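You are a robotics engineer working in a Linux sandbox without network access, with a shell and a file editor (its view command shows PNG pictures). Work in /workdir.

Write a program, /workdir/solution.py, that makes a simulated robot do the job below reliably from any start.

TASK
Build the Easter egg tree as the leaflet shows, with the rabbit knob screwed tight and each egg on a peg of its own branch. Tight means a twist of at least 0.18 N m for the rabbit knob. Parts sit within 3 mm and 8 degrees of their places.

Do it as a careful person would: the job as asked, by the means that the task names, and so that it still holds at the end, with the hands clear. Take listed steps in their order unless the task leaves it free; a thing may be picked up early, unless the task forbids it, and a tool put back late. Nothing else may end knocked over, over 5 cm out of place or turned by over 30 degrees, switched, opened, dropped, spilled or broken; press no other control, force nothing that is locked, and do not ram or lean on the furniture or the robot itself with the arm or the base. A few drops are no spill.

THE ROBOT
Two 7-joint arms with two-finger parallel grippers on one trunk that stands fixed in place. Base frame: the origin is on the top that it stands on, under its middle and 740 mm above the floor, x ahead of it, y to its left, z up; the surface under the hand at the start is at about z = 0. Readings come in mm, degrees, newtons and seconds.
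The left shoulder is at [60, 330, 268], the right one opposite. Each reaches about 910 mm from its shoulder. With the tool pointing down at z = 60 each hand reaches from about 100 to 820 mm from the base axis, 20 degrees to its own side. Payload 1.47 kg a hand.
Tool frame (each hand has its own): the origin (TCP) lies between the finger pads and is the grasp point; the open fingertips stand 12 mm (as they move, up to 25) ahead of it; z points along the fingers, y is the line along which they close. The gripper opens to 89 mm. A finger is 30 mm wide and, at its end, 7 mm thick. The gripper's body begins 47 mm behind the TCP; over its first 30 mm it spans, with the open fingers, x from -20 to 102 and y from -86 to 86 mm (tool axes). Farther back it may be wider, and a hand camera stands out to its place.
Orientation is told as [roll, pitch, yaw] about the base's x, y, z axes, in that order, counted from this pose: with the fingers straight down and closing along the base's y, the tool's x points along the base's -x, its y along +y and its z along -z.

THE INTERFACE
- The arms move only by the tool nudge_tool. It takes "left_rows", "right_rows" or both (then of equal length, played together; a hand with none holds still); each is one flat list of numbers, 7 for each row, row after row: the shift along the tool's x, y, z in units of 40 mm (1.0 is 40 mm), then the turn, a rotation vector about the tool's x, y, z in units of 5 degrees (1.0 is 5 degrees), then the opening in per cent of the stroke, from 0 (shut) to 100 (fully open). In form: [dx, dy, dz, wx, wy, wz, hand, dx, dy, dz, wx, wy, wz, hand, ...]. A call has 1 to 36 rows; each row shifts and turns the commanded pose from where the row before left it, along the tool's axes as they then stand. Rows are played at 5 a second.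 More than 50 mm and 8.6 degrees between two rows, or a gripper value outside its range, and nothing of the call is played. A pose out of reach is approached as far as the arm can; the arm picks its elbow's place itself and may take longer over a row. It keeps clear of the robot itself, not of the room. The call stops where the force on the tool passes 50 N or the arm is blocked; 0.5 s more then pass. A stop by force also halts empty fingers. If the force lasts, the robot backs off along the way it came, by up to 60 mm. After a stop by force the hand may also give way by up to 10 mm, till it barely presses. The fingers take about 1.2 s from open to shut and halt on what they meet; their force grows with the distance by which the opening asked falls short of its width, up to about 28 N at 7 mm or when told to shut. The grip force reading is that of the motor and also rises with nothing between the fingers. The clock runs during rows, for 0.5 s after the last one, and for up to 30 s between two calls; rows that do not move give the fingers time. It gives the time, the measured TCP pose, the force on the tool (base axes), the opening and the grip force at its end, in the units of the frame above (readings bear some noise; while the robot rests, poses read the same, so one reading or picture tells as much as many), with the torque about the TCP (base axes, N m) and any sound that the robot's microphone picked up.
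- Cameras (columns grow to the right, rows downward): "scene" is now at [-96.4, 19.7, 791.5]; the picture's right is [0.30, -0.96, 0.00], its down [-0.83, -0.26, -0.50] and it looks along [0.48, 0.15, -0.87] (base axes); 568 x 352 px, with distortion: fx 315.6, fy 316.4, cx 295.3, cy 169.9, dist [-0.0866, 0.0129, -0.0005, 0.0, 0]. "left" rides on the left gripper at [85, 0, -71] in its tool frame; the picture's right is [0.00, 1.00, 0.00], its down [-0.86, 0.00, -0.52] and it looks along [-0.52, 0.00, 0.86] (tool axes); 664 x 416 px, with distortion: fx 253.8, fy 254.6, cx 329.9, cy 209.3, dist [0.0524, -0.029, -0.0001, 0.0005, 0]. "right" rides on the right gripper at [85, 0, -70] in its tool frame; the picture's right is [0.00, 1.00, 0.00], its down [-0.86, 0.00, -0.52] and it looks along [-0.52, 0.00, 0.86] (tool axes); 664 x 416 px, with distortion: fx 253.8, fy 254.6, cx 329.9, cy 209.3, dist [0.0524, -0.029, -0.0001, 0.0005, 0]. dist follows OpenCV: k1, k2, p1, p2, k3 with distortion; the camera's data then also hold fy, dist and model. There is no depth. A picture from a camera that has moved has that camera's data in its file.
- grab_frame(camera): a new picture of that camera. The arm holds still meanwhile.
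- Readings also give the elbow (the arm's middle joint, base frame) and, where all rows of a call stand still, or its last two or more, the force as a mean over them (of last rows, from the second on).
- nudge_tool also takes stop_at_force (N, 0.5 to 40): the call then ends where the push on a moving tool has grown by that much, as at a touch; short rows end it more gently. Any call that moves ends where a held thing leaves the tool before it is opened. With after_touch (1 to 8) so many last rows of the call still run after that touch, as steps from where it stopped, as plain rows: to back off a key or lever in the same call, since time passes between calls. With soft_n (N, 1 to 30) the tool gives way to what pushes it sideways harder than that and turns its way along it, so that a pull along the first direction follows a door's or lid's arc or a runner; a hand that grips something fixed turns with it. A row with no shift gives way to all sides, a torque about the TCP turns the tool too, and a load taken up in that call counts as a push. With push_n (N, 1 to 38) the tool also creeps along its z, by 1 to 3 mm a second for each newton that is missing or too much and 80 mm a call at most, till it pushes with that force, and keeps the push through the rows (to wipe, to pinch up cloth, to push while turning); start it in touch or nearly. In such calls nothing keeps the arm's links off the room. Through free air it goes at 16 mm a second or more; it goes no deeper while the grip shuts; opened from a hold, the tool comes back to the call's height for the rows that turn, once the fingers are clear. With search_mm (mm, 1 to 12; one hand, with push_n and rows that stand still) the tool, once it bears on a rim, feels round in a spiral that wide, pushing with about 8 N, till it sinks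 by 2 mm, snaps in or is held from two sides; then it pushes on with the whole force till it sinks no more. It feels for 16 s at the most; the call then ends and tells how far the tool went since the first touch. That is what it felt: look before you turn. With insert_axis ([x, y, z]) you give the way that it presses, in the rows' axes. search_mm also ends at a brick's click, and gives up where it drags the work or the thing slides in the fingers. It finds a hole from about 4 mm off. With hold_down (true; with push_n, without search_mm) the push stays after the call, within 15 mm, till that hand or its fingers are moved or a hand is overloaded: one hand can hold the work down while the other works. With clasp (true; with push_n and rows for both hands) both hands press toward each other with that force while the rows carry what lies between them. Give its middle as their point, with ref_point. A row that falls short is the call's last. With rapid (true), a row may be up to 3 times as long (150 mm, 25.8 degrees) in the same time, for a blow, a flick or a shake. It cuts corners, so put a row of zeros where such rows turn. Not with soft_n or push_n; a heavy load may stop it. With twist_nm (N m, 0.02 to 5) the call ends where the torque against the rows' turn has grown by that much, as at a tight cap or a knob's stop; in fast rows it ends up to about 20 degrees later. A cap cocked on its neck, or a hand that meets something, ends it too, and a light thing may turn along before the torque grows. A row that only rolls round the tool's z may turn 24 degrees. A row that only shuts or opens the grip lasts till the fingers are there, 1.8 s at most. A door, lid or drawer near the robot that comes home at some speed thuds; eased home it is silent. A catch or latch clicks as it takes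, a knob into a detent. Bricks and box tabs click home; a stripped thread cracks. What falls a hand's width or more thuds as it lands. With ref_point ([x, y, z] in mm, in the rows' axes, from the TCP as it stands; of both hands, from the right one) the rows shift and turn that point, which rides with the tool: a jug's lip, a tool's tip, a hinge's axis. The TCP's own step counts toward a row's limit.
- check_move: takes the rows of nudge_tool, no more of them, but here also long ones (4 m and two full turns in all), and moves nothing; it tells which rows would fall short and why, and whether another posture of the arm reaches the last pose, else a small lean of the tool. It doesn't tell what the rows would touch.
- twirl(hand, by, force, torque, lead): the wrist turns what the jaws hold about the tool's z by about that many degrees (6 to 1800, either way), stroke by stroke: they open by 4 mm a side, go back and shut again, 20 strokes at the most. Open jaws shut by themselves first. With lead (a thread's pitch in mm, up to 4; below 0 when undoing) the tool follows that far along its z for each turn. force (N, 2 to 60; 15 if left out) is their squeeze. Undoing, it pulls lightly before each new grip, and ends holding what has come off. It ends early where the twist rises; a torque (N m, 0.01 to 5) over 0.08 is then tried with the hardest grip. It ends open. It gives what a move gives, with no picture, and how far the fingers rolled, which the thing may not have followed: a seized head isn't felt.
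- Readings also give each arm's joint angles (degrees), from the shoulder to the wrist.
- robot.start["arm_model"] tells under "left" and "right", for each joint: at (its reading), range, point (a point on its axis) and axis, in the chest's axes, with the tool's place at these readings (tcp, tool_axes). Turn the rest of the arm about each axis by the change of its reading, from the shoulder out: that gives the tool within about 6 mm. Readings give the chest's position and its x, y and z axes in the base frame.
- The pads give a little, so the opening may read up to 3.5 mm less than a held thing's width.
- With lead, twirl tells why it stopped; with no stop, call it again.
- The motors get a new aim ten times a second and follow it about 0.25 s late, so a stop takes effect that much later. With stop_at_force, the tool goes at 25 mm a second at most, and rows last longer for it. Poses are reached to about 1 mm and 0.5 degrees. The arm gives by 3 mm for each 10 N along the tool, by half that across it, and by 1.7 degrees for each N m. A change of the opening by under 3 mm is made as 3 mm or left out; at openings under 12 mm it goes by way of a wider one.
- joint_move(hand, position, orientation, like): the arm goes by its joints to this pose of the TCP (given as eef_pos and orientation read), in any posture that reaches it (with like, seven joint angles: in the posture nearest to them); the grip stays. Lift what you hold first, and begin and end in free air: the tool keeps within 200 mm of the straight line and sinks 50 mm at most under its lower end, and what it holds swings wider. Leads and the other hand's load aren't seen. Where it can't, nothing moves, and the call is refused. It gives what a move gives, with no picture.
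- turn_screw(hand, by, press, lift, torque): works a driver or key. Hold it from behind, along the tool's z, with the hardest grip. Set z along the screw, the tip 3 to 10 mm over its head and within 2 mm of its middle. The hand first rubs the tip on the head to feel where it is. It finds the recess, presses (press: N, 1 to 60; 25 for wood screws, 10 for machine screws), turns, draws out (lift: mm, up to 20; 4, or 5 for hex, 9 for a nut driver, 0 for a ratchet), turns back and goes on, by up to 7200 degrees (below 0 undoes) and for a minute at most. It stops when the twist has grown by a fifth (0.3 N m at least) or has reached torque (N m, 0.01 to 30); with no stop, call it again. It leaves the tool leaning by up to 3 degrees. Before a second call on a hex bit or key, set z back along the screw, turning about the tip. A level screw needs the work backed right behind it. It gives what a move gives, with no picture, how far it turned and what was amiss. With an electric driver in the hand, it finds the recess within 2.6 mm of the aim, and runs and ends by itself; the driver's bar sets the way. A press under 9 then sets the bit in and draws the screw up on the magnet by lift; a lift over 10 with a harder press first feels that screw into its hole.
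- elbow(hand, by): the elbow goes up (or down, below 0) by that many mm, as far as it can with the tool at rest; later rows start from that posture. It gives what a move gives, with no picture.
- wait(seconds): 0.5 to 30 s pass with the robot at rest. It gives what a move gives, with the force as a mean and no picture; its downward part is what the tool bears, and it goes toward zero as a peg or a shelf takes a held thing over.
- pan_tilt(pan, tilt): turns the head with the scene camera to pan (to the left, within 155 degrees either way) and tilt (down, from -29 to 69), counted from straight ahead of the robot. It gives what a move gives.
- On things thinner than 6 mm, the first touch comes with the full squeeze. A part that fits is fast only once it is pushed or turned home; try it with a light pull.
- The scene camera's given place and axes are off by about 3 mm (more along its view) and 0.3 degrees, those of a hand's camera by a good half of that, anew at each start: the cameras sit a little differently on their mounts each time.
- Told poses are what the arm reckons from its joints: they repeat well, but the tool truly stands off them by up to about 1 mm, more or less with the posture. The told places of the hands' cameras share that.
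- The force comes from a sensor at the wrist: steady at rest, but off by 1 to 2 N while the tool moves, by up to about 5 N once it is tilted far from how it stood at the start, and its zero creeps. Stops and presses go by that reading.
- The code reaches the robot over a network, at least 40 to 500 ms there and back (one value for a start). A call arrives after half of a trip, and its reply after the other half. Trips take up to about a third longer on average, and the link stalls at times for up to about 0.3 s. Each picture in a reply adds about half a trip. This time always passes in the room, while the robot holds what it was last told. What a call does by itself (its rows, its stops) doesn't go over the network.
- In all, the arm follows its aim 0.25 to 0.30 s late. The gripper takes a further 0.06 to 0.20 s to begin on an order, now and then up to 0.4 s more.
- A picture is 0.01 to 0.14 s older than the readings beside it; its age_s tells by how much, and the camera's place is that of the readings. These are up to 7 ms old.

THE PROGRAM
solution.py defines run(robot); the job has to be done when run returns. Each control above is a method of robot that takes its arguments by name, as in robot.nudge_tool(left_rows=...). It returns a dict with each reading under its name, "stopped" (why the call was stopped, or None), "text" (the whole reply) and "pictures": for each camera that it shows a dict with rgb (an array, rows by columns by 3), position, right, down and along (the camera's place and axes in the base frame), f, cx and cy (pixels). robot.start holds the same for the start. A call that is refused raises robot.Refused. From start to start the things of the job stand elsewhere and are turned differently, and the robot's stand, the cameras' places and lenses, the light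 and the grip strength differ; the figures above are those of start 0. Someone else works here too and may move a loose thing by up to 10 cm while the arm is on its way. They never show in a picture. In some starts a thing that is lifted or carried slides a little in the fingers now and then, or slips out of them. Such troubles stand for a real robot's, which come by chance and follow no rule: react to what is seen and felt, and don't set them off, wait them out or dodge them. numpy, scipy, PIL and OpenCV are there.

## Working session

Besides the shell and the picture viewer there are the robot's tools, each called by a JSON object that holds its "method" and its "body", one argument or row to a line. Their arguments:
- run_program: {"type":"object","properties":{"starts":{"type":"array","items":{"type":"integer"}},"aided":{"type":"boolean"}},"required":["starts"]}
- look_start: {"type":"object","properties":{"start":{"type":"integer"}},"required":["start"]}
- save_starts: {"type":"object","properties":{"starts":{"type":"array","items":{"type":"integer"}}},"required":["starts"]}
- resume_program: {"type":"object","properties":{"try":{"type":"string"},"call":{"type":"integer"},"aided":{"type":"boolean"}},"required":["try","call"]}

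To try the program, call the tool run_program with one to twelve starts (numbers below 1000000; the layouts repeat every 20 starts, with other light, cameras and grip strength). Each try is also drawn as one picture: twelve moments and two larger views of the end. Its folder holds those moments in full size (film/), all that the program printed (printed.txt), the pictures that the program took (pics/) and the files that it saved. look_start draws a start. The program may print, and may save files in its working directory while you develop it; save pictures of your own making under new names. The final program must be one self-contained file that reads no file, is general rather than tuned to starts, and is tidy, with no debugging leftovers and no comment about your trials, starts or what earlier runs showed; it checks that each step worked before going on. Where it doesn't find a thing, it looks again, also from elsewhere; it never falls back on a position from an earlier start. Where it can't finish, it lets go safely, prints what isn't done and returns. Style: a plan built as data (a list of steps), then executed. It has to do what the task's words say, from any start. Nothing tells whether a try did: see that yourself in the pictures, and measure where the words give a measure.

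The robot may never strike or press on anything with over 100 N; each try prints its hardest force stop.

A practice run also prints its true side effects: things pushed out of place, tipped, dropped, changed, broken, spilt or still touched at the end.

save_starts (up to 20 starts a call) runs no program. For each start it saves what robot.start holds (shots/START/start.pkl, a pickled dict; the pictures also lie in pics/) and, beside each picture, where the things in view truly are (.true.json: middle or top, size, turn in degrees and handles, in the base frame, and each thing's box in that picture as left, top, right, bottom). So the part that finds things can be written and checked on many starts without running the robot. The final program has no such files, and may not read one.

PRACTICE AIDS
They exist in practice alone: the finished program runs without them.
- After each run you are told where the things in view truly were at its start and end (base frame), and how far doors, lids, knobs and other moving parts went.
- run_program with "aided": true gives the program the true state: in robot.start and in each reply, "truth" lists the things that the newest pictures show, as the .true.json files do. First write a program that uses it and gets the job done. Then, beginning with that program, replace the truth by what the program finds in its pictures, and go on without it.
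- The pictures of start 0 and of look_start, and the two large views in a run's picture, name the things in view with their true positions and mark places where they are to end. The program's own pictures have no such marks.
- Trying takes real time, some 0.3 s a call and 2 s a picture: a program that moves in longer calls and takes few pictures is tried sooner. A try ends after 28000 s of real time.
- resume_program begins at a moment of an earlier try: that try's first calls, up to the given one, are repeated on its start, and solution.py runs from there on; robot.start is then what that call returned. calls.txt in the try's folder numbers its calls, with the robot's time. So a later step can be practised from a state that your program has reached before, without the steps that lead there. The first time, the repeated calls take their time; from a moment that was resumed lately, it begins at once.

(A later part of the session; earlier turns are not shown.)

```bash
cd /workdir/dev; cat p3_view.py p4_hand.py p5_arm.py
```

```text
# ---------------------------------------------------------------- pictures

# Colours as (log red/green, log blue/green), counted from the table's colour.
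TONES = {"table": (0.0, 0.0), "white": (-0.165, 0.09), "wood": (0.0, -0.16), "green": (-0.37, -0.17),
         "pink": (0.27, 0.29), "blue": (-0.56, 0.39), "yellow": (-0.05, -0.78), "purple": (0.06, 0.59)}


class View:
    """A picture with its camera's pose, and the boxes that may hide things in it."""

    def __init__(self, picture, correction=np.eye(4), table_tone=None):
        self.told = pose(picture["position"], nearest_rotation([picture[k] for k in ("right", "down", "along")]).T)
        self.camera = self.told @ correction
        self.focal = np.array([picture["f"], picture.get("fy", picture["f"])], float)
        self.centre = np.array([picture["cx"], picture["cy"]], float)
        self.lens = np.array(picture.get("dist", np.zeros(5)), float)
        self.rgb = np.asarray(picture["rgb"], np.float32)
        self.smooth = cv2.GaussianBlur(self.rgb, (0, 0), 0.6)
        logs = np.log(cv2.GaussianBlur(self.rgb, (0, 0), 0.9) + 4)
        self.chroma = logs[..., [0, 2]] - logs[..., [1]]
        self.light = logs[..., 1]
        self.size = np.array(self.rgb.shape[1::-1])
        self.table_tone = table_tone
        self.screens = []
        self.tool = None
        self.maps = {}

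    @property
    def eye(self):
        return self.camera[:3, 3]

    def seen_from(self, frame):
        """The same view, with all poses counted from that frame."""
        other = copy.copy(self)
        other.camera = inverse(frame) @ self.camera
        other.screens = moved_boxes(inverse(frame), self.screens)
        return other

    def local(self, points):
        return (np.asarray(points, float) - self.eye) @ self.camera[:3, :3]

    def pixels_per_mm(self, point):
        return self.focal[0] / np.linalg.norm(point - self.eye)

    def project(self, points):
        c = self.local(points)
        x, y = np.moveaxis(c[..., :2] / np.maximum(c[..., 2:], 1e-3), -1, 0)
        k1, k2, p1, p2, k3 = self.lens
        r2 = np.minimum(x * x + y * y, 3.0)
        gain = 1 + r2 * (k1 + r2 * (k2 + r2 * k3))
        bent = np.stack([x * gain + 2 * p1 * x * y + p2 * (r2 + 2 * x * x),
                         y * gain + p1 * (r2 + 2 * y * y) + 2 * p2 * x * y], -1)
        return bent * self.focal + self.centre

    def rays(self, pixels):
        plain = ((np.asarray(pixels, float) - self.centre) / self.focal).reshape(-1, 1, 2)
        straight = cv2.undistortPoints(plain, np.eye(3), self.lens).reshape(-1, 2)
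        return unit(np.c_[straight, np.ones(len(straight))] @ self.camera[:3, :3].T)

    def on_level(self, pixels, height):
        """Where the rays through these pixels meet a level plane."""
        rays = self.rays(pixels)
        return self.eye + rays * (height - self.eye[2]) / np.minimum(rays[:, 2:], -1e-3)

    def shows(self, points, boxes=(), margin=3):
        """Which of the points lie in the picture with no box before them."""
        pixels = self.project(points)
        clear = ((pixels >= margin) & (pixels <= self.size - 1 - margin)).all(1) & (self.local(points)[:, 2] > 15)
        boxes = [*self.screens, *boxes]
        if boxes and clear.any():
            clear[clear] = ~crosses(points[clear], self.eye, boxes)
        return clear

    def tone(self, name):
        """How surely each pixel has that colour, from 0 to 1."""
        if not self.maps:
            self.maps.update(classify(self.chroma - self.table_tone, self.light))
        return self.maps[name]

    def sample(self, image, pixels, mode=cv2.INTER_LINEAR):
        pixels = pixels.astype(np.float32)
        grid = pixels if pixels.ndim == 3 else pixels[None]
        values = cv2.remap(image, grid[..., 0], grid[..., 1], mode, borderMode=cv2.BORDER_REPLICATE)
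        return values if pixels.ndim == 3 else values[0]


def local_cast(chroma, light):
    """How far shade or sheen shifts the table's colour round each pixel."""
    browner = -unit(np.array(TONES["white"]))
    along, across = chroma @ browner, chroma @ (browner[::-1] * (1, -1))
    table = (along > -0.08) & (along < 0.13) & (np.abs(across) < 0.07) & (light > 3.2)
    stack = np.dstack([chroma * table[..., None], table]).astype(np.float32)
    stack = cv2.GaussianBlur(stack, (0, 0), 12) + 0.2 * cv2.blur(stack, (121, 121))
    return stack[..., :2] / (stack[..., 2:] + 0.03)


def classify(chroma, light):
    """Soft maps of the colours. Each colour may be paler or deeper than its entry in TONES."""
    white = np.array(TONES["white"], np.float32)
    offset = (chroma - local_cast(chroma, light) - white).astype(np.float32)
    misses = {}
    for name, tone in TONES.items():
        axis = np.array(tone, np.float32) - white
        if name == "white":
            misses[name] = np.linalg.norm(offset + 0.1 * white, axis=-1)
            continue
        share = np.clip(offset @ axis / (axis @ axis), *{"table": (0.8, 1.3), "wood": (0.75, 1.7)}.get(name, (0.65, 1.8)))
        misses[name] = np.linalg.norm(offset - share[..., None] * axis, axis=-1)
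    least = np.min(list(misses.values()), axis=0)
    odds = {name: np.exp((least - miss) / 0.012) for name, miss in misses.items()}
    scale = np.clip((light - 2.9) / 0.4, 0, 1) / sum(odds.values())
    return {name: (value * scale).astype(np.float32) for name, value in odds.items()}


def crosses(points, eye, boxes):
    """Whether the line from each point to the eye runs through any of the boxes."""
    frames = np.array([middle for middle, _ in boxes])
    halves = np.array([half for _, half in boxes])[:, None]
    start = (points - frames[:, None, :3, 3]) @ frames[:, :3, :3]
    way = (eye - frames[:, None, :3, 3]) @ frames[:, :3, :3] - start
    way = np.where(np.abs(way) < 1e-6, 1e-6, way)
    a, b = (-halves - start) / way, (halves - start) / way
    enter = np.maximum(np.minimum(a, b).max(-1), 0)
    leave = np.minimum(np.maximum(a, b).min(-1), 1)
    return ((leave - enter) * np.linalg.norm(way, axis=-1) > 0.5).any(0)


# ---------------------------------------------------------------- fitting a shape to its edges

Match = namedtuple("Match", "points pixels normals weights reach")
# `support` is the share of the `count` visible outline points that lie on an edge.
Fit = namedtuple("Fit", "pose support count")


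def outline(view, points):
    """Points some three pixels apart on the outline of a convex piece, with its outward normals."""
    local = view.local(points)
    ahead = local[:, 2] > 15
    if ahead.sum() < 3:
        return np.zeros((0, 3)), np.zeros((0, 2))
    points, local = points[ahead], local[ahead]
    hull = cv2.convexHull((1000 * local[:, :2] / local[:, 2:]).astype(np.float32), returnPoints=False).ravel()
    hull = np.r_[hull, hull[0]]
    run = np.r_[0, np.cumsum(np.linalg.norm(np.diff(unit(local[hull]), axis=0), axis=1))]
    marks = np.arange(0.5, max(8, run[-1] * view.focal[0] / 3), 1.0)
    marks *= run[-1] / (marks[-1] + 0.5)
    side = np.clip(np.searchsorted(run, marks) - 1, 0, len(hull) - 2)
    a, b = points[hull[side]], points[hull[side + 1]]
    on_line = a + (b - a) * ((marks - run[side]) / np.maximum(run[side + 1] - run[side], 1e-9))[:, None]
    along = unit(view.project(on_line + 0.01 * (b - a)) - view.project(on_line))
    return on_line, np.c_[along[:, 1], -along[:, 0]]


def colour_edges(view, pixels, normals, image, reach, inward):
    """Along each normal, the place where the colour ends."""
    steps = np.arange(-min(reach, inward), reach + 0.1, 0.5)
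    profile = view.sample(image, pixels[:, None] + steps[:, None] * normals[:, None]) - 0.5
    total = np.cumsum(profile, axis=1)
    best = total.argmax(1)
    inside = total.max(1) - np.minimum(total.min(1, where=np.arange(len(steps)) <= best[:, None], initial=0), 0)
    outside = total.max(1) - total[:, -1]
    return steps[best] + 0.25, np.clip(np.maximum(np.minimum(inside, 2 * outside + 0.3), 0.3 * outside / len(steps)), 0, 1)


def sharp_edges(view, pixels, normals, reach, stripe=0.0):
    """Along each normal, the nearest strong change of colour, or the middle of a light stripe of that width."""
    span = max(1, round(2 * stripe))
    steps = np.arange(-reach - (span + 1) / 2, reach + (span + 1) / 2 + 0.1, 0.5)
    line = pixels[:, None] + steps[:, None] * normals[:, None]
    across = (normals[:, ::-1] * (1, -1))[:, None]
    profile = sum(view.sample(view.smooth, line + k * across, cv2.INTER_CUBIC) for k in (-1, 0, 1)) / 3
    if stripe:
        pale = gaussian_filter1d(profile.min(-1), span / 4, axis=1)
        slope = pale[:, span:-span] - (pale[:, 2 * span:] + pale[:, :-2 * span]) / 2
    else:
        slope = np.linalg.norm(profile[:, 2:] - profile[:, :-2], axis=-1)
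    before, here, after = slope[:, :-2], slope[:, 1:-1], slope[:, 2:]
    places = steps[span + 1:-span - 1]
    merit = np.where((here >= before) & (here > after), here, 0) * np.exp(-0.5 * (places / reach) ** 2)
    pick = np.arange(len(pixels)), merit.argmax(1)
    fine = 0.25 * (before[pick] - after[pick]) / np.minimum(before[pick] - 2 * here[pick] + after[pick], -1e-6)
    return places[pick[1]] + np.clip(fine, -0.25, 0.25), np.clip((merit[pick] - 3) / 12, 0, 1)


def visible_outline(view, T, piece, boxes):
    """The visible points of a piece's outline, their normals, and their share of the whole outline."""
    points, normals = outline(view, apply(T, piece.points))
    own, eye = apply(inverse(T), points), apply(inverse(T), view.eye)
    counts = (unit(own * (1, 1, 0)) * unit(eye - own)).sum(1) > 0.3 if piece.painted else own[:, 2] > piece.above
    shown = view.shows(points, boxes)
    keep = counts & shown
    return points[keep], normals[keep], shown.mean() if keep.any() else 0.0


def match_piece(view, T, piece, boxes, reach, by_colour):
    """The edges within `reach` mm of a piece's outline."""
    points, normals, share = visible_outline(view, T, piece, boxes)
    if not share:
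        return None
    pixels, scale = view.project(points), view.pixels_per_mm(points.mean(0))
    if piece.painted and scale < 1:
        return None
    reach = float(np.clip(round(2 * reach * scale) / 2, 1.5, 25))
    if by_colour:
        offsets, weights = colour_edges(view, pixels, normals, view.tone(piece.tone), reach, max(2, piece.depth * scale))
    else:
        offsets, weights = sharp_edges(view, pixels, normals, reach, 1.8 * scale * piece.painted)
    return Match(apply(inverse(T), points), pixels + offsets[:, None] * normals, normals, weights, reach)


def settle(view, T, start, matches, sigma, pivot):
    """Moves pose T onto the matched edges; sigma is how far it may stray from start (3 shifts, 3 turns)."""
    own, pixels, normals, weights = (np.concatenate([m[k] for m in matches]) for k in range(4))
    scale = np.concatenate([np.full(len(m.weights), max(0.35, m.reach / 4)) for m in matches])
    for _ in range(4):
        middle, points = apply(T, pivot), apply(T, own)
        local = view.local(points)
        pull = normals * view.focal / local[:, 2:]
        pull = np.c_[pull, -(pull * local[:, :2]).sum(1) / local[:, 2]] @ view.camera[:3, :3].T
        rows = np.c_[pull, np.radians(np.cross(points - middle, pull))] * sigma
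        misses = ((pixels - view.project(points)) * normals).sum(1)
        trust = weights / (1 + (misses / scale) ** 2) / (2 * scale) ** 2
        strayed = np.r_[middle - apply(start, pivot), turn_between(start, T)] / np.maximum(sigma, 1e-3)
        step = sigma * np.linalg.solve(rows.T @ (rows * trust[:, None]) + np.eye(6),
                                       rows.T @ (trust * misses) - strayed * (sigma > 0))
        T = pose(middle + step[:3], turn(step[3:])) @ pose(-middle) @ T
    return Fit(T, float(np.mean((weights > 0.15) & (np.abs(misses) < 0.9))), len(misses))


def fit(view, T, shape, sigma, other_boxes=(), reach=2.5):
    """The pose within about `reach` mm of T at which the shape's outlines lie on the edges in the view."""
    result = Fit(T, 0.0, 0)
    stages = [(r, True) for r in (20, 10, 4) if r <= reach] + [(2.5, False), (1.2, False), (0.6, False)]
    own_boxes = [] if shape.spins is ALL_ROUND else [(middle, half - 0.8) for middle, half in shape.boxes]
    for stage, by_colour in stages:
        boxes = [*other_boxes, *moved_boxes(result.pose, own_boxes)]
        matches = [match_piece(view, result.pose, piece, boxes, stage, by_colour)
                   for piece in shape.pieces if (piece.tone if by_colour else piece.sharp)]
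        matches = [m for m in matches if m is not None]
        if matches:
            result = settle(view, result.pose, T, matches, np.asarray(sigma, float), (0, 0, shape.middle))
    return result


def best_fit(fits):
    """The best of some fits, which are made one by one, the likeliest first; None if none is good."""
    best = None
    for found in fits:
        if found.count >= 25 and found.support > (best.support + 0.04 if best else 0.55):
            best = found
            if best.support > 0.8:
                break
    return best


def colour_match(view, T, shape, other_boxes=()):
    """How much of the shape's colour lies just inside its outline, how much more than outside, and the share in view."""
    points, normals, share = visible_outline(view, T, shape.pieces[0], other_boxes)
    if not share:
        return 0.0, 0.0, 0.0
    pixels, step = view.project(points), normals * (1.2 + 2.5 * view.pixels_per_mm(points.mean(0)))
    inside, outside = (float(view.sample(view.tone(shape.tone), pixels + k * step).mean()) for k in (-1, 1))
    return inside, inside - outside, share


# ---------------------------------------------------------------- the gripper

FULL_OPENING = 88.8
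CAMERA_PLACE = (85.0, 0.0, -71.0)


def fingertip(opening):
    """How far the fingertips stand ahead of the TCP; they swing on 55 mm links."""
    return 12 + 55 * (math.sqrt(1 - (0.645 - (FULL_OPENING - opening) / 110) ** 2) - 0.764)


def finger_boxes(opening, margin=0.0):
    """Fingers and their links, in the tool's frame."""
    half, tip = opening / 2, fingertip(opening)
    spans = [((-15, half, tip - 40), (15, half + 7, tip)), ((-12, half, tip - 42), (12, half + 12.5, tip - 8)),
             ((-13, min(half - 3, 14), -50), (13, half + 16, tip - 36 - 0.09 * opening)),
             ((-8, half, -62 - 0.25 * opening), (8, min(half + 50, 87), tip - 50 - 0.05 * opening))]
    boxes = [box(np.multiply(low, (1, side, 1)), np.multiply(high, (1, side, 1)))
             for low, high in spans for side in (-1, 1)]
    return [(middle, half_size + margin) for middle, half_size in boxes]


BODY_BOXES = [box((-21, -52, -62), (21, 52, -47)), box((-26, -52, -90), (26, 52, -62)),
              box((-38, -50, -190), (38, 50, -90)), box((-57, -16, -113), (-30, 16, -79))]
CAMERA_BOXES = [(pose((93, 0, -82), turn((0, -31, 0))), np.array([14.0, 15.0, 13.0])),
                (pose((60, 0, -104), turn((0, -31, 0))), np.array([30.0, 6.0, 6.0]))]

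# Straight edges of the fully open finger that stand out against the room, as the hand's camera sees them.
FINGER_EDGES = [((-13.74, 44.4, -12.0), (-13.74, 44.4, 9.0)), ((-12.0, 44.4, 10.53), (11.0, 44.4, 10.53)),
                ((15.62, 52.02, 10.5), (15.62, 52.02, 5.0)), ((15.62, 46.7, 10.53), (15.62, 50.0, 10.53)),
                ((15.62, 52.75, -2.0), (15.62, 52.75, -20.0))]


def match_fingers(view, T, opening, reach):
    """The dark-to-light steps near the edges of the open fingers, with the tool at pose T."""
    points, normals = [], []
    for side, (a, b) in itertools.product((-1, 1), FINGER_EDGES):
        line = (np.linspace(a, b, 4 + int(math.dist(a, b) / 2)) + (0, (opening - FULL_OPENING) / 2, 0)) * (1, side, 1)
        ends = view.project(apply(T, [line[0], line[-1], (0, 47 * side, 2)]))
        normal = unit(ends[1] - ends[0])[::-1] * (1, -1)
        points.append(line)
        normals.append(np.tile(normal * np.sign(normal @ (ends[0] - ends[2])), (len(line), 1)))
    points, normals = np.concatenate(points), np.concatenate(normals)
    pixels = view.project(apply(T, points))
    if reach > 3:
        dark = np.median(view.sample(view.light, view.project(apply(T, [(x, y, 0) for x in (-6, 0, 6) for y in (-44, 44)]))))
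        offsets, weights = colour_edges(view, pixels, normals, np.clip((dark + 0.75 - view.light) / 0.6, 0, 1), reach, 9)
    else:
        offsets, weights = sharp_edges(view, pixels, normals, reach)
    return Match(points, pixels + offsets[:, None] * normals, normals, weights, reach)


def calibrate(view, tool, opening):
    """The step from the told pose of a hand's camera to its true one, found from the open fingers."""
    sigma = np.array([1.3, 1.3, 1.3, 0.12, 0.12, 0.12])
    found, pivot = Fit(tool, 0.0, 0), apply(inverse(tool), view.eye)
    for reach in (12, 8, 5, 2.5, 1.5, 1.5):
        found = settle(view, found.pose, tool, [match_fingers(view, found.pose, opening, reach)], sigma, pivot)
    return inverse(view.told) @ tool @ inverse(found.pose) @ view.camera


# ---------------------------------------------------------------- the arms' geometry

def tool_pose(position, facing, lean=0.0):
    """The tool with its camera toward the heading `facing`; a lean above 0 tips the hand toward the camera."""
    return pose(position, turn((0, 0, facing)) @ turn((0, lean, 0)) * (1, -1, -1))


def facing_of(T):
    return heading(T[:3, 1]) + 90


def lean_of(T):
    return math.degrees(math.atan2(-T[2, 0], -T[2, 2]))


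class Chain:
    """The joints of one arm. The methods take many postures at once, as rows of angles."""

    def __init__(self, model, chest):
        self.points = apply(chest, model["point"])
        self.axes = unit(np.array(model["axis"]) @ chest[:3, :3].T)
        self.rest = np.array(model["at"])
        self.rest_tool = chest @ pose(model["tcp"], nearest_rotation(model["tool_axes"]).T)
        self.low, self.high = np.array(model["range"]).T
        self.shoulder, self.sense = self.points[0], np.sign(self.axes[0, 2])
        self.twists = np.zeros((7, 4, 4))
        self.twists[:, :3, :3] = np.cross(np.eye(3), self.axes[:, None])
        self.twists[:, :3, 3] = np.cross(self.points, self.axes)

    def forward(self, joints):
        """The tool's pose, and a point on each joint's axis with its direction."""
        a = np.radians(joints - self.rest).T[..., None, None]
        twists = self.twists[:, None]
        steps = np.eye(4) + np.sin(a) * twists + (1 - np.cos(a)) * (twists @ twists)
        links = np.stack(list(itertools.accumulate(steps, np.matmul)), 1)
        points = (links[..., :3, :3] @ self.points[..., None])[..., 0] + links[..., :3, 3]
        return links[:, -1] @ self.rest_tool, points, (links[..., :3, :3] @ self.axes[..., None])[..., 0]

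    def toward(self, joints, targets, rounds):
        """The postures that reach the targets by the least turning of joints, and whether they do."""
        for _ in range(rounds):
            tool, points, axes = self.forward(joints)
            jacobian = np.concatenate([np.cross(axes, tool[:, None, :3, 3] - points) / 1000, axes], -1)
            swing = Rotation.from_matrix(targets[:, :3, :3] @ tool[:, :3, :3].swapaxes(1, 2)).as_rotvec()
            miss = np.c_[(targets[:, :3, 3] - tool[:, :3, 3]) / 1000, swing]
            pull = np.linalg.solve(jacobian.swapaxes(1, 2) @ jacobian + 1e-5 * np.eye(6), miss[..., None])
            step = np.degrees(jacobian @ pull)[..., 0]
            joints = joints + step * np.minimum(1, 25 / (np.abs(step).max(1, keepdims=True) + 1e-9))
        return joints, np.abs(step).max(1) < 1.5

    def plain(self, targets, swivel=0.0):
        """The postures at the targets with the elbow up, or swung aside by `swivel`."""
        seeds = []
        for T in targets:
            azimuth = self.polar(shifted(T, -200 * T[:3, 2]))[1]
            roll = wrapped(facing_of(T) - azimuth)
            seeds.append([self.sense * azimuth - swivel, 0, swivel, 120, 0, 60, -self.sense * roll])
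        return self.toward(np.array(seeds), np.array(targets), 14)

    def follow(self, joints, path):
        """The postures that the arm passes on a path, or None if it cannot keep to it."""
        postures = [np.asarray(joints, float)]
        for T in path:
            joints, reached = self.toward(postures[-1][None], T[None], 2)
            if not reached[0] or self.slack(joints)[0] < 0 or np.abs(joints[0] - postures[-1]).max() > 22:
                return None
            postures.append(joints[0])
        return np.array(postures)

    def slack(self, joints):
        """How many degrees are left before a joint comes near its stop or the arm near full stretch."""
        return np.minimum(np.minimum(joints - self.low, self.high - joints).min(-1) - 5, joints[..., 3] - 32)

    def polar(self, T):
        """A tool pose as distance and azimuth from the shoulder, height, facing from that azimuth, and lean."""
        offset = T[:2, 3] - self.shoulder[:2]
        return np.array([np.linalg.norm(offset), heading(offset), T[2, 3], wrapped(facing_of(T) - heading(offset)),
                         lean_of(T)])

    def from_polar(self, distance, azimuth, height, roll, lean):
        position = apply(spun(azimuth, (*self.shoulder[:2], 0)), (distance, 0, height))
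        return tool_pose(position, azimuth + roll, lean)

    def path(self, waypoints, stride=36.0):
        """Poses through the waypoints, a stride apart at most, that swing round the shoulder."""
        poses = []
        for a, b in itertools.pairwise(waypoints):
            start, end = self.polar(a), self.polar(b)
            change = end - start
            if abs(change[3]) > 330:
                change[3] = wrapped(change[3])
            length = math.hypot(change[0], change[2], math.radians(change[1]) * max(start[0], end[0]))
            count = math.ceil(max(length, 4.6 * math.hypot(change[1] + change[3], change[4])) / stride)
            poses += [self.from_polar(*(start + change * k / count)) for k in range(1, count)] + [b]
        return poses

    def balls(self, joints):
        """Balls that cover the links from the upper arm to the wrist."""
        _, points, _ = self.forward(joints)
        spans = [(0, 2, 0.5, 72), (0, 2, 0.8, 72), (2, 3, 0.5, 92), (3, 4, 0.25, 72), (3, 4, 0.5, 64), (3, 4, 0.75, 60),
                 (4, 5, 0, 62)]
        balls = [np.c_[points[:, a] + share * (points[:, b] - points[:, a]), np.full(len(points), radius)]
                 for a, b, share, radius in spans]
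        tool = self.forward(joints)[0]
        balls += [np.c_[tool[:, :3, 3] - back * tool[:, :3, 2], np.full(len(points), 46)] for back in (190, 245)]
        return np.stack(balls, 1)

    def base_balls(self, shoulder_radius):
        """Balls that cover the arm's foot and column."""
        rim = lathe([(52, 4)], self.shoulder[:2])[::2]
        column = [(*self.shoulder[:2], z, 50) for z in range(30, 200, 25)]
        return np.r_[np.c_[rim, np.full(len(rim), 13)], column, [(*self.shoulder, shoulder_radius)]]


def hand_boxes(opening):
    return [*finger_boxes(opening), *BODY_BOXES, *CAMERA_BOXES]


class Obstacles:
    """What a hand has to keep clear of: balls, large boxes and the table."""

    def __init__(self, balls, boxes):
        self.balls, self.boxes = np.concatenate(balls), boxes

    def gaps(self, tools, boxes):
        """For each box riding on the tool, its least distance from anything over these poses."""
        tools, points = np.array(tools), corners(boxes)
        local = (self.balls[:, :3] - tools[:, None, :3, 3]) @ tools[:, :3, :3]
        radii = np.broadcast_to(self.balls[:, 3], local.shape[:2])
        outside = np.maximum(points.min((0, 1)) - local, local - points.max((0, 1))).max(-1)
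        near = outside - radii < 30
        gaps = (box_gaps(local[near], boxes) - radii[near]).min(1, initial=30)
        points = points[:, None] @ tools[:, :3, :3].swapaxes(1, 2) + tools[:, None, :3, 3]
        return np.minimum(gaps, np.minimum(box_gaps(points, self.boxes).min(0), points[..., 2] + 1).min((1, 2)))

    def arm_gap(self, chain, postures):
        """For each posture, the least distance of the arm's links from anything but its own base."""
        links = chain.balls(postures)
        others = self.balls[np.linalg.norm(self.balls[:, :2] - chain.shoulder[:2], axis=1) > 60]
        apart = cdist(links[..., :3].reshape(-1, 3), others[:, :3]) - others[:, 3]
        gaps = np.minimum(apart.min(1).reshape(links.shape[:2]), box_gaps(links[..., :3], self.boxes).min(0))
        return (np.minimum(gaps, links[..., 2]) - links[..., 3]).min(1)
```

```bash
cd /workdir/dev; cat p6_find.py p7_robot.py
```

```text
# ---------------------------------------------------------------- finding things

LEAFLET_WIDTH, LEAFLET_LENGTH, LEAFLET_LEAN = 420.0, 305.0, 30.0
# The leaflet stands in the middle of the table's far side; these are counted from its foot.
TABLE_LOW, TABLE_HIGH, WALL = np.array([-587.0, -620.0]), np.array([213.0, 620.0]), 228.0
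MAST_BOXES = [box((-52, -52, 0), (52, 52, 110)), box((-120, -28, 110), (30, 28, 390))]

Sighting = namedtuple("Sighting", "thing support colour contrast share")


def find_leaflet(views):
    """The place on the table of the middle of the leaflet's lower edge: a bright sheet on a darker ground."""
    half, slope = LEAFLET_WIDTH / 2, turn((0, LEAFLET_LEAN, 0))
    rim = [((0, y, 6), -Z) for y in np.linspace(-half + 10, half - 10, 16)]
    rim += [((0, side * half, z), side * Y) for side in (-1, 1) for z in np.linspace(15, 130, 8)]
    places = np.array([(x, y, 0.0) for x in range(400, 700, 5) for y in range(-250, 400, 5)])
    score = np.zeros(len(places))
    for view in views:
        inner, outer = (view.project(places[:, None] + np.array([p + step * n for p, n in rim]) @ slope.T)
                        for step in (-5, 8))
        seen = ((inner > 0) & (inner < view.size - 1)).all(-1)
        step = view.sample(view.light, inner) - view.sample(view.light, outer)
        score += ((np.clip(step, -0.2, 0.6) - 0.1) * seen).sum(1)
    return places[score.argmax()] if score.max() > 6 else None


def table_tone(view):
    grid = np.array([(x, y, 0.0) for x in np.linspace(130, 480, 16) for y in np.linspace(-430, 430, 36)])
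    return np.median(view.sample(view.chroma, view.project(grid[view.shows(grid)])), axis=0)


def lying(shape, position, direction):
    """The pose of a round part that lies on its side at a position on the ground, its top toward a heading."""
    middle = np.add(position, (0, 0, shape.width / 2))
    return spun(direction, middle) @ pose(axes=turn((0, 90, 0))) @ pose((0, 0, -shape.middle))


def guesses(view, shape, pixels, ground):
    """Poses of the shape that a patch of its colour may stand for, the likeliest first."""
    spots = view.on_level(pixels, ground + shape.middle)[:, :2]
    centre, sides, direction = cv2.minAreaRect(spots.astype(np.float32))
    if shape.spins is not ALL_ROUND:
        length = 2 * shape.boxes[0][1][0]
        fits = -25 < max(sides) - length < 30 and min(sides) > 0.6 * shape.width
        return [spun(direction + 90 * (sides[1] > sides[0]), (*centre, ground))] if fits else []
    if max(sides) > 150 or min(sides) < 0.45 * shape.width:
        return []
    centre = np.r_[view.on_level(pixels.mean(0, keepdims=True), ground + shape.middle)[0, :2], ground]
    axis = heading(np.linalg.eigh(np.cov(spots.T))[1][:, 1])
    on_side = [lying(shape, centre, axis + k) for k in (0, 180, 90, 270)]
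    return [*on_side, pose(centre)] if shape.family == "knob" else [pose(centre), *on_side]


def measure(thing, view, other_boxes, reach=10.0):
    """Fits a thing that rests on level ground to one view."""
    shape = thing.shape
    spin = 0 if thing.upright and shape.spins is ALL_ROUND else 8 if thing.upright else 25
    sigma = np.array([reach, reach, 0, 0, 0, spin], float)
    found = fit(view, thing.pose, shape, sigma, other_boxes, reach)
    seen = Thing(thing.kind, found.pose, float(np.sum((view.eye - thing.middle) ** 2) / view.eye[2]))
    return Sighting(seen, found.support, *colour_match(view, found.pose, shape, other_boxes))


def whole_branch(view, branch, other_boxes):
    """Whether the view shows both ends of the branch, and the hole half way between them."""
    half = BRANCH_LENGTHS[branch.kind] / 2
    beyond = apply(branch.pose, [(x, 0, BRANCH_THICKNESS) for x in (-half - 9, half + 9)])
    hole, *wood = view.sample(view.light, view.project(apply(branch.pose, [(x, 0, BRANCH_THICKNESS) for x in (0, -15, 15)])))
    return view.shows(beyond, other_boxes).all() and hole < min(wood) - 0.12


def covers(view, thing, pixels):
    """Which of the pixels lie on the thing as the view shows it."""
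    hull = cv2.convexHull(view.project(corners(thing.boxes).reshape(-1, 3)).astype(np.float32))
    return np.array([cv2.pointPolygonTest(hull, (float(u), float(v)), True) > -1.5 for u, v in pixels])


def patches(view, tone):
    """The patches of one colour as arrays of pixels, the largest first."""
    mask = cv2.morphologyEx((view.tone(tone) > 0.5).astype(np.uint8), cv2.MORPH_OPEN, np.ones((3, 3), np.uint8))
    if tone in EGG_COLOURS:
        mask = cv2.morphologyEx(mask, cv2.MORPH_CLOSE, np.ones((7, 7), np.uint8))
    count, labels, stats, _ = cv2.connectedComponentsWithStats(mask, connectivity=4)
    for label in sorted(range(1, count), key=lambda k: -stats[k, cv2.CC_STAT_AREA]):
        area = stats[label, cv2.CC_STAT_AREA]
        if area >= 25:
            yield np.argwhere(labels == label)[::1 + area // 600, ::-1].astype(float), area


def identify(view, tone, pixels, ground, other_boxes, expected):
    """The part that explains a patch of colour best, if any does; agreeing with an earlier view counts in favour."""
    trials = [*expected, *(Thing(kind, T) for kind, shape in SHAPES.items() if shape.tone == tone
                           for T in guesses(view, shape, pixels, ground))]
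    best, best_score = None, 0.0
    for trial in trials:
        seen, shape = measure(trial, view, other_boxes), trial.shape
        if seen.support < 0.45 or seen.contrast < 0.45 or seen.share < (0.6 if shape.spins is ALL_ROUND else 0.8):
            continue
        if shape.family == "branch" and not whole_branch(view, seen.thing, other_boxes):
            continue
        score = seen.support + seen.contrast + 2 * covers(view, seen.thing, pixels[::4]).mean()
        if any(alike(old, seen.thing) for old in expected):
            score += 0.3
        if seen.thing.upright == (shape.family == "knob"):
            score -= 0.1 + (0 if shape.family == "knob" else seen.thing.distance / 1000)
        if score > best_score:
            best, best_score = seen, score
        if score > 3.6 and shape.family != "knob":
            break
    return best


class Table:
    """What is known of the table: the leaflet, the foot, the parts built onto it and the loose parts."""

    def __init__(self, leaflet):
        self.leaflet = leaflet
        half = LEAFLET_WIDTH / 2 + 4
        self.fixtures = [*moved_boxes(pose(leaflet, turn((0, LEAFLET_LEAN, 0))),
                                      [box((-3, -half, -60), (140, half, LEAFLET_LENGTH + 4))]),
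                         box((leaflet[0] + WALL, -2000, -100), (leaflet[0] + WALL + 500, 2000, 1500))]
        self.foot, self.built, self.loose = None, {}, []

    @property
    def tree(self):
        return [self.foot, *self.built.values()] if self.foot else []

    def things(self, but=None):
        return [thing for thing in (*self.tree, *self.loose) if thing is not but]

    def boxes(self, but=None):
        return [self.fixtures[0], *(b for thing in self.things(but) for b in thing.boxes)]

    def inset(self, points):
        """How far inside the table's edges the points lie."""
        offset = np.asarray(points)[..., :2] - self.leaflet[:2]
        return np.minimum(offset - TABLE_LOW, TABLE_HIGH - offset).min(-1)

    def ground(self, point):
        """The height of what a part at this point would rest on: the foot's plate or the table."""
        return PLATE_TOP if self.foot and box_gaps(point * (1, 1, 0) + Z, self.foot.boxes[:1])[0] < 0 else 0.0

    def move_tree(self, foot):
        """Takes a new measurement of the foot, and the parts built onto it along with it."""
        found = foot.pose if angle(foot.pose[:3, 0], self.foot.pose[:3, 0]) < 90 else foot.pose @ spun(180)
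        for thing in self.built.values():
            thing.pose = found @ inverse(self.foot.pose) @ thing.pose
        self.foot.pose, self.foot.distance = found, foot.distance

    def sightings(self, view, near, radius):
        """The parts that a view shows within a radius of a point, built ones left out."""
        found = []
        for tone in (*EGG_COLOURS, "green", "white", "wood"):
            for pixels, area in patches(view, tone):
                spots = view.on_level(pixels, 18)
                free = (self.inset(spots) > 5) & view.shows(spots, self.fixtures[:1], margin=0)
                middle = spots[free].mean(0) if free.any() else None
                if (middle is None or np.linalg.norm((middle - near)[:2]) > radius
                        or area * free.mean() < 200 * view.pixels_per_mm(middle) ** 2):
                    continue
                known = [*self.built.values(), *(seen.thing for seen in found)]
                if any(thing.shape.tone == tone and covers(view, thing, pixels[free][::12]).mean() > 0.6
                       for thing in known):
                    continue
                screens = [b for thing in (*known, *self.tree) for b in thing.boxes
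                           if thing is not self.foot or area < 4000 * view.pixels_per_mm(middle) ** 2]
                expected = [thing for thing in self.loose
                            if thing.shape.tone == tone and covers(view, thing, pixels[free][::12]).mean() > 0.4]
                ground = self.ground(view.on_level(pixels[free], PLATE_TOP + 12).mean(0)) if tone != "white" or area < 4000 * view.pixels_per_mm(middle) ** 2 else 0.0
                seen = identify(view, tone, pixels[free], ground, [self.fixtures[0], *screens], expected)
                if seen:
                    found.append(seen)
        return [seen.thing for seen in found]

    def observe(self, view, near=np.zeros(3), radius=2000.0):
        """Brings the loose parts up to date from a view, and returns those that it shows."""
        shown = []
        for thing in self.sightings(view, near, radius):
            if thing.kind == "foot":
                self.foot = self.foot or thing
                if thing.distance < self.foot.distance or not alike(self.foot, thing):
                    self.move_tree(thing)
                continue
            same = [old for old in self.loose if old.shape.tone == thing.shape.tone and overlap(old, thing)]
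            if same and thing.distance > same[0].distance + 100 and alike(same[0], thing):
                thing = same[0]
            self.loose = [old for old in self.loose if old not in same] + [thing]
            shown.append(thing)
        self.loose = [thing for thing in self.loose if not (self.foot and overlap(thing, self.foot))]
        for thing in [t for t in self.loose if t not in shown and np.linalg.norm((t.middle - near)[:2]) < radius]:
            seen = measure(thing, view, self.boxes(but=thing))
            if seen.share > 0.4 and seen.support > 0.5 and seen.contrast > 0.5:
                if seen.thing.distance < thing.distance + 100:
                    thing.pose, thing.distance = seen.thing.pose, seen.thing.distance
                shown.append(thing)
            elif seen.share > 0.5 and seen.contrast < 0.25:
                self.loose.remove(thing)
        return shown


def overlap(a, b):
    """Whether two measurements put their parts in the same space."""
    return (cdist(a.balls[:, :3], b.balls[:, :3]) - a.balls[:, 3:] - b.balls[:, 3]).min() < -7


def alike(a, b):
    """Whether two measurements agree, as well as they can from where they were taken."""
    return (a.kind == b.kind and angle(a.pose[:3, 2], b.pose[:3, 2]) < 20
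            and np.linalg.norm((a.middle - b.middle)[:2]) < 2 + 0.015 * max(a.distance, b.distance))


# ---------------------------------------------------------------- driving an arm

FINGER_ROOM = 15.0
EMPTY_GRIP = 18.0


class Trouble(Exception):
    """Something went wrong that calls for a new look and another attempt."""


def nearest_on(path, T):
    """The pose on a path that lies nearest to T."""
    poses = [pose(a[:3, 3] + share * (b[:3, 3] - a[:3, 3]), turn(share * turn_between(a, b)) @ a[:3, :3])
             for a, b in itertools.pairwise(path) for share in np.linspace(0, 1, 9)]
    return min(poses, key=lambda P: np.linalg.norm(np.r_[P[:3, 3] - T[:3, 3], turn_between(P, T)]))


class Hand:
    """One arm with its gripper and camera.

    `tool` is the measured pose and `aim` the commanded one; `load` is the held part, posed in the tool's frame.
    """

    def __init__(self, robot, side):
        start = robot.start
        self.robot, self.side = robot, side
        self.chain = Chain(start["arm_model"][side], pose(start["chest position"], np.array(start["chest axes"]).T))
        self.read(start)
        self.aim, self.grip, self.load = self.tool, FULL_OPENING, None
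        view = View(start["pictures"][side])
        self.mount = inverse(self.tool) @ view.told
        self.correction = calibrate(view, self.tool, self.opening)

    def read(self, reply):
        value = {name: reply[f"{self.side}_{name}"]
                 for name in ("eef_pos", "orientation", "joint angles", "gripper_width", "force")}
        axes = Rotation.from_euler("xyz", value["orientation"], degrees=True).as_matrix() @ DOWN
        self.tool = pose(value["eef_pos"], axes)
        self.joints, self.opening = np.array(value["joint angles"]), value["gripper_width"]
        self.force = np.array(value["force"])

    def call(self, name, **arguments):
        try:
            reply = getattr(self.robot, name)(**arguments)
        except self.robot.Refused as refusal:
            raise Trouble(f"{name} was refused: {refusal}") from None
        self.read(reply)
        return reply

    def rows(self, path):
        rows = []
        for a, b in itertools.pairwise([self.aim, *path]):
            step = inverse(a) @ b
            rows.append([*step[:3, 3] / 40, *turn_between(np.eye(4), step) / 5, 100 * self.grip / FULL_OPENING])
        return np.array(rows)

    def play(self, path, **options):
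        """Plays a path; gives the reason if it was stopped."""
        for k in range(0, len(path), 36):
            part = path[k:k + 36]
            reply = self.call("nudge_tool", **{self.side + "_rows": self.rows(part).ravel().tolist()}, **options)
            if reply["stopped"]:
                self.aim = nearest_on([self.aim, *part], self.tool)
                return reply["stopped"]
            self.aim = part[-1]
        return None

    def travel(self, path):
        """Plays a path through free air and comes to rest at its end."""
        stopped = self.play([*path, path[-1]])
        self.check_load()
        if stopped or np.linalg.norm(self.tool[:3, 3] - path[-1][:3, 3]) > 6:
            self.aim = self.tool
            raise Trouble(f"the {self.side} hand did not arrive: {stopped or 'out of reach'}")

    def go(self, *waypoints, stride=36.0):
        self.travel(self.chain.path([self.aim, *waypoints], stride))

    def lift(self, height):
        self.go(shifted(self.aim, height * Z), stride=20)

    def feel(self, legs, force):
        """Moves gently along (pose, stride) legs, making up for the arm's lag; tells whether it touched something."""
        path = [self.aim]
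        for goal, stride in legs:
            trimmed = pose(goal[:3, 3] + (self.aim[:3, 3] - self.tool[:3, 3]) * (1, 1, 0),
                           turn(turn_between(self.tool, self.aim)) @ goal[:3, :3])
            path += self.chain.path([path[-1], trimmed], stride)
        stopped = self.play(path[1:], stop_at_force=force)
        self.check_load()
        return stopped is not None

    def swing(self, goal, posture):
        """Takes the empty hand by its joints to a pose high above everything."""
        orientation = Rotation.from_matrix(goal[:3, :3] @ DOWN).as_euler("xyz", degrees=True)
        self.call("joint_move", hand=self.side, position=goal[:3, 3].tolist(), orientation=orientation.tolist(),
                  like=posture.tolist())
        self.aim = self.tool
        if np.linalg.norm(self.tool[:3, 3] - goal[:3, 3]) > 10:
            raise Trouble(f"the {self.side} arm did not swing round")

        self.grip = opening
        self.play([self.aim, self.aim])

    def check_load(self):
        if self.load and self.opening < EMPTY_GRIP:
            part = self.let_go()
            raise Trouble(f"the {part.kind} slipped out of the {self.side} hand")

    def let_go(self):
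        """Opens the fingers a little, and gives the part where it was held."""
        part, self.load = Thing(self.load.kind, self.tool @ self.load.pose, 300), None
        self.set_grip(part.shape.width + FINGER_ROOM)
        return part

    def holding_at(self, target):
        """The nearest tool pose that puts the load at the target."""
        part = self.tool @ self.load.pose
        axis = np.cross(part[:3, 2], target[:3, 2])
        axes = turn(unit(axis) * angle(part[:3, 2], target[:3, 2])) @ part[:3, :3]
        if self.load.shape.spins is not ALL_ROUND:
            axes = min((target[:3, :3], (target @ spun(180))[:3, :3]), key=lambda R: angle(R[:, 0], part[:3, 0]))
        return pose(target[:3, 3], axes) @ inverse(self.load.pose)

    def boxes(self):
        return [*hand_boxes(self.opening), *(self.load.boxes if self.load else ())]

    def balls(self):
        """Balls that cover the whole arm."""
        hand = moved_balls(self.tool, np.array([(0, 0, -15, 62), (0, 0, -100, 62), (85, 0, -85, 35)]))
        return np.r_[self.chain.base_balls(125), self.chain.balls(self.joints[None])[0], hand]

    def screens(self, own_camera):
        """Boxes round the arm, where they may hide things from a camera."""
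        links = np.r_[self.chain.base_balls(100)[24::2], self.chain.balls(self.joints[None])[0][:-2]]
        hand = [*finger_boxes(self.opening, 1.0), *BODY_BOXES, *([] if own_camera else CAMERA_BOXES)]
        return [box(b[:3] - 0.8 * b[3], b[:3] + 0.8 * b[3]) for b in links] + moved_boxes(self.tool, hand)
```

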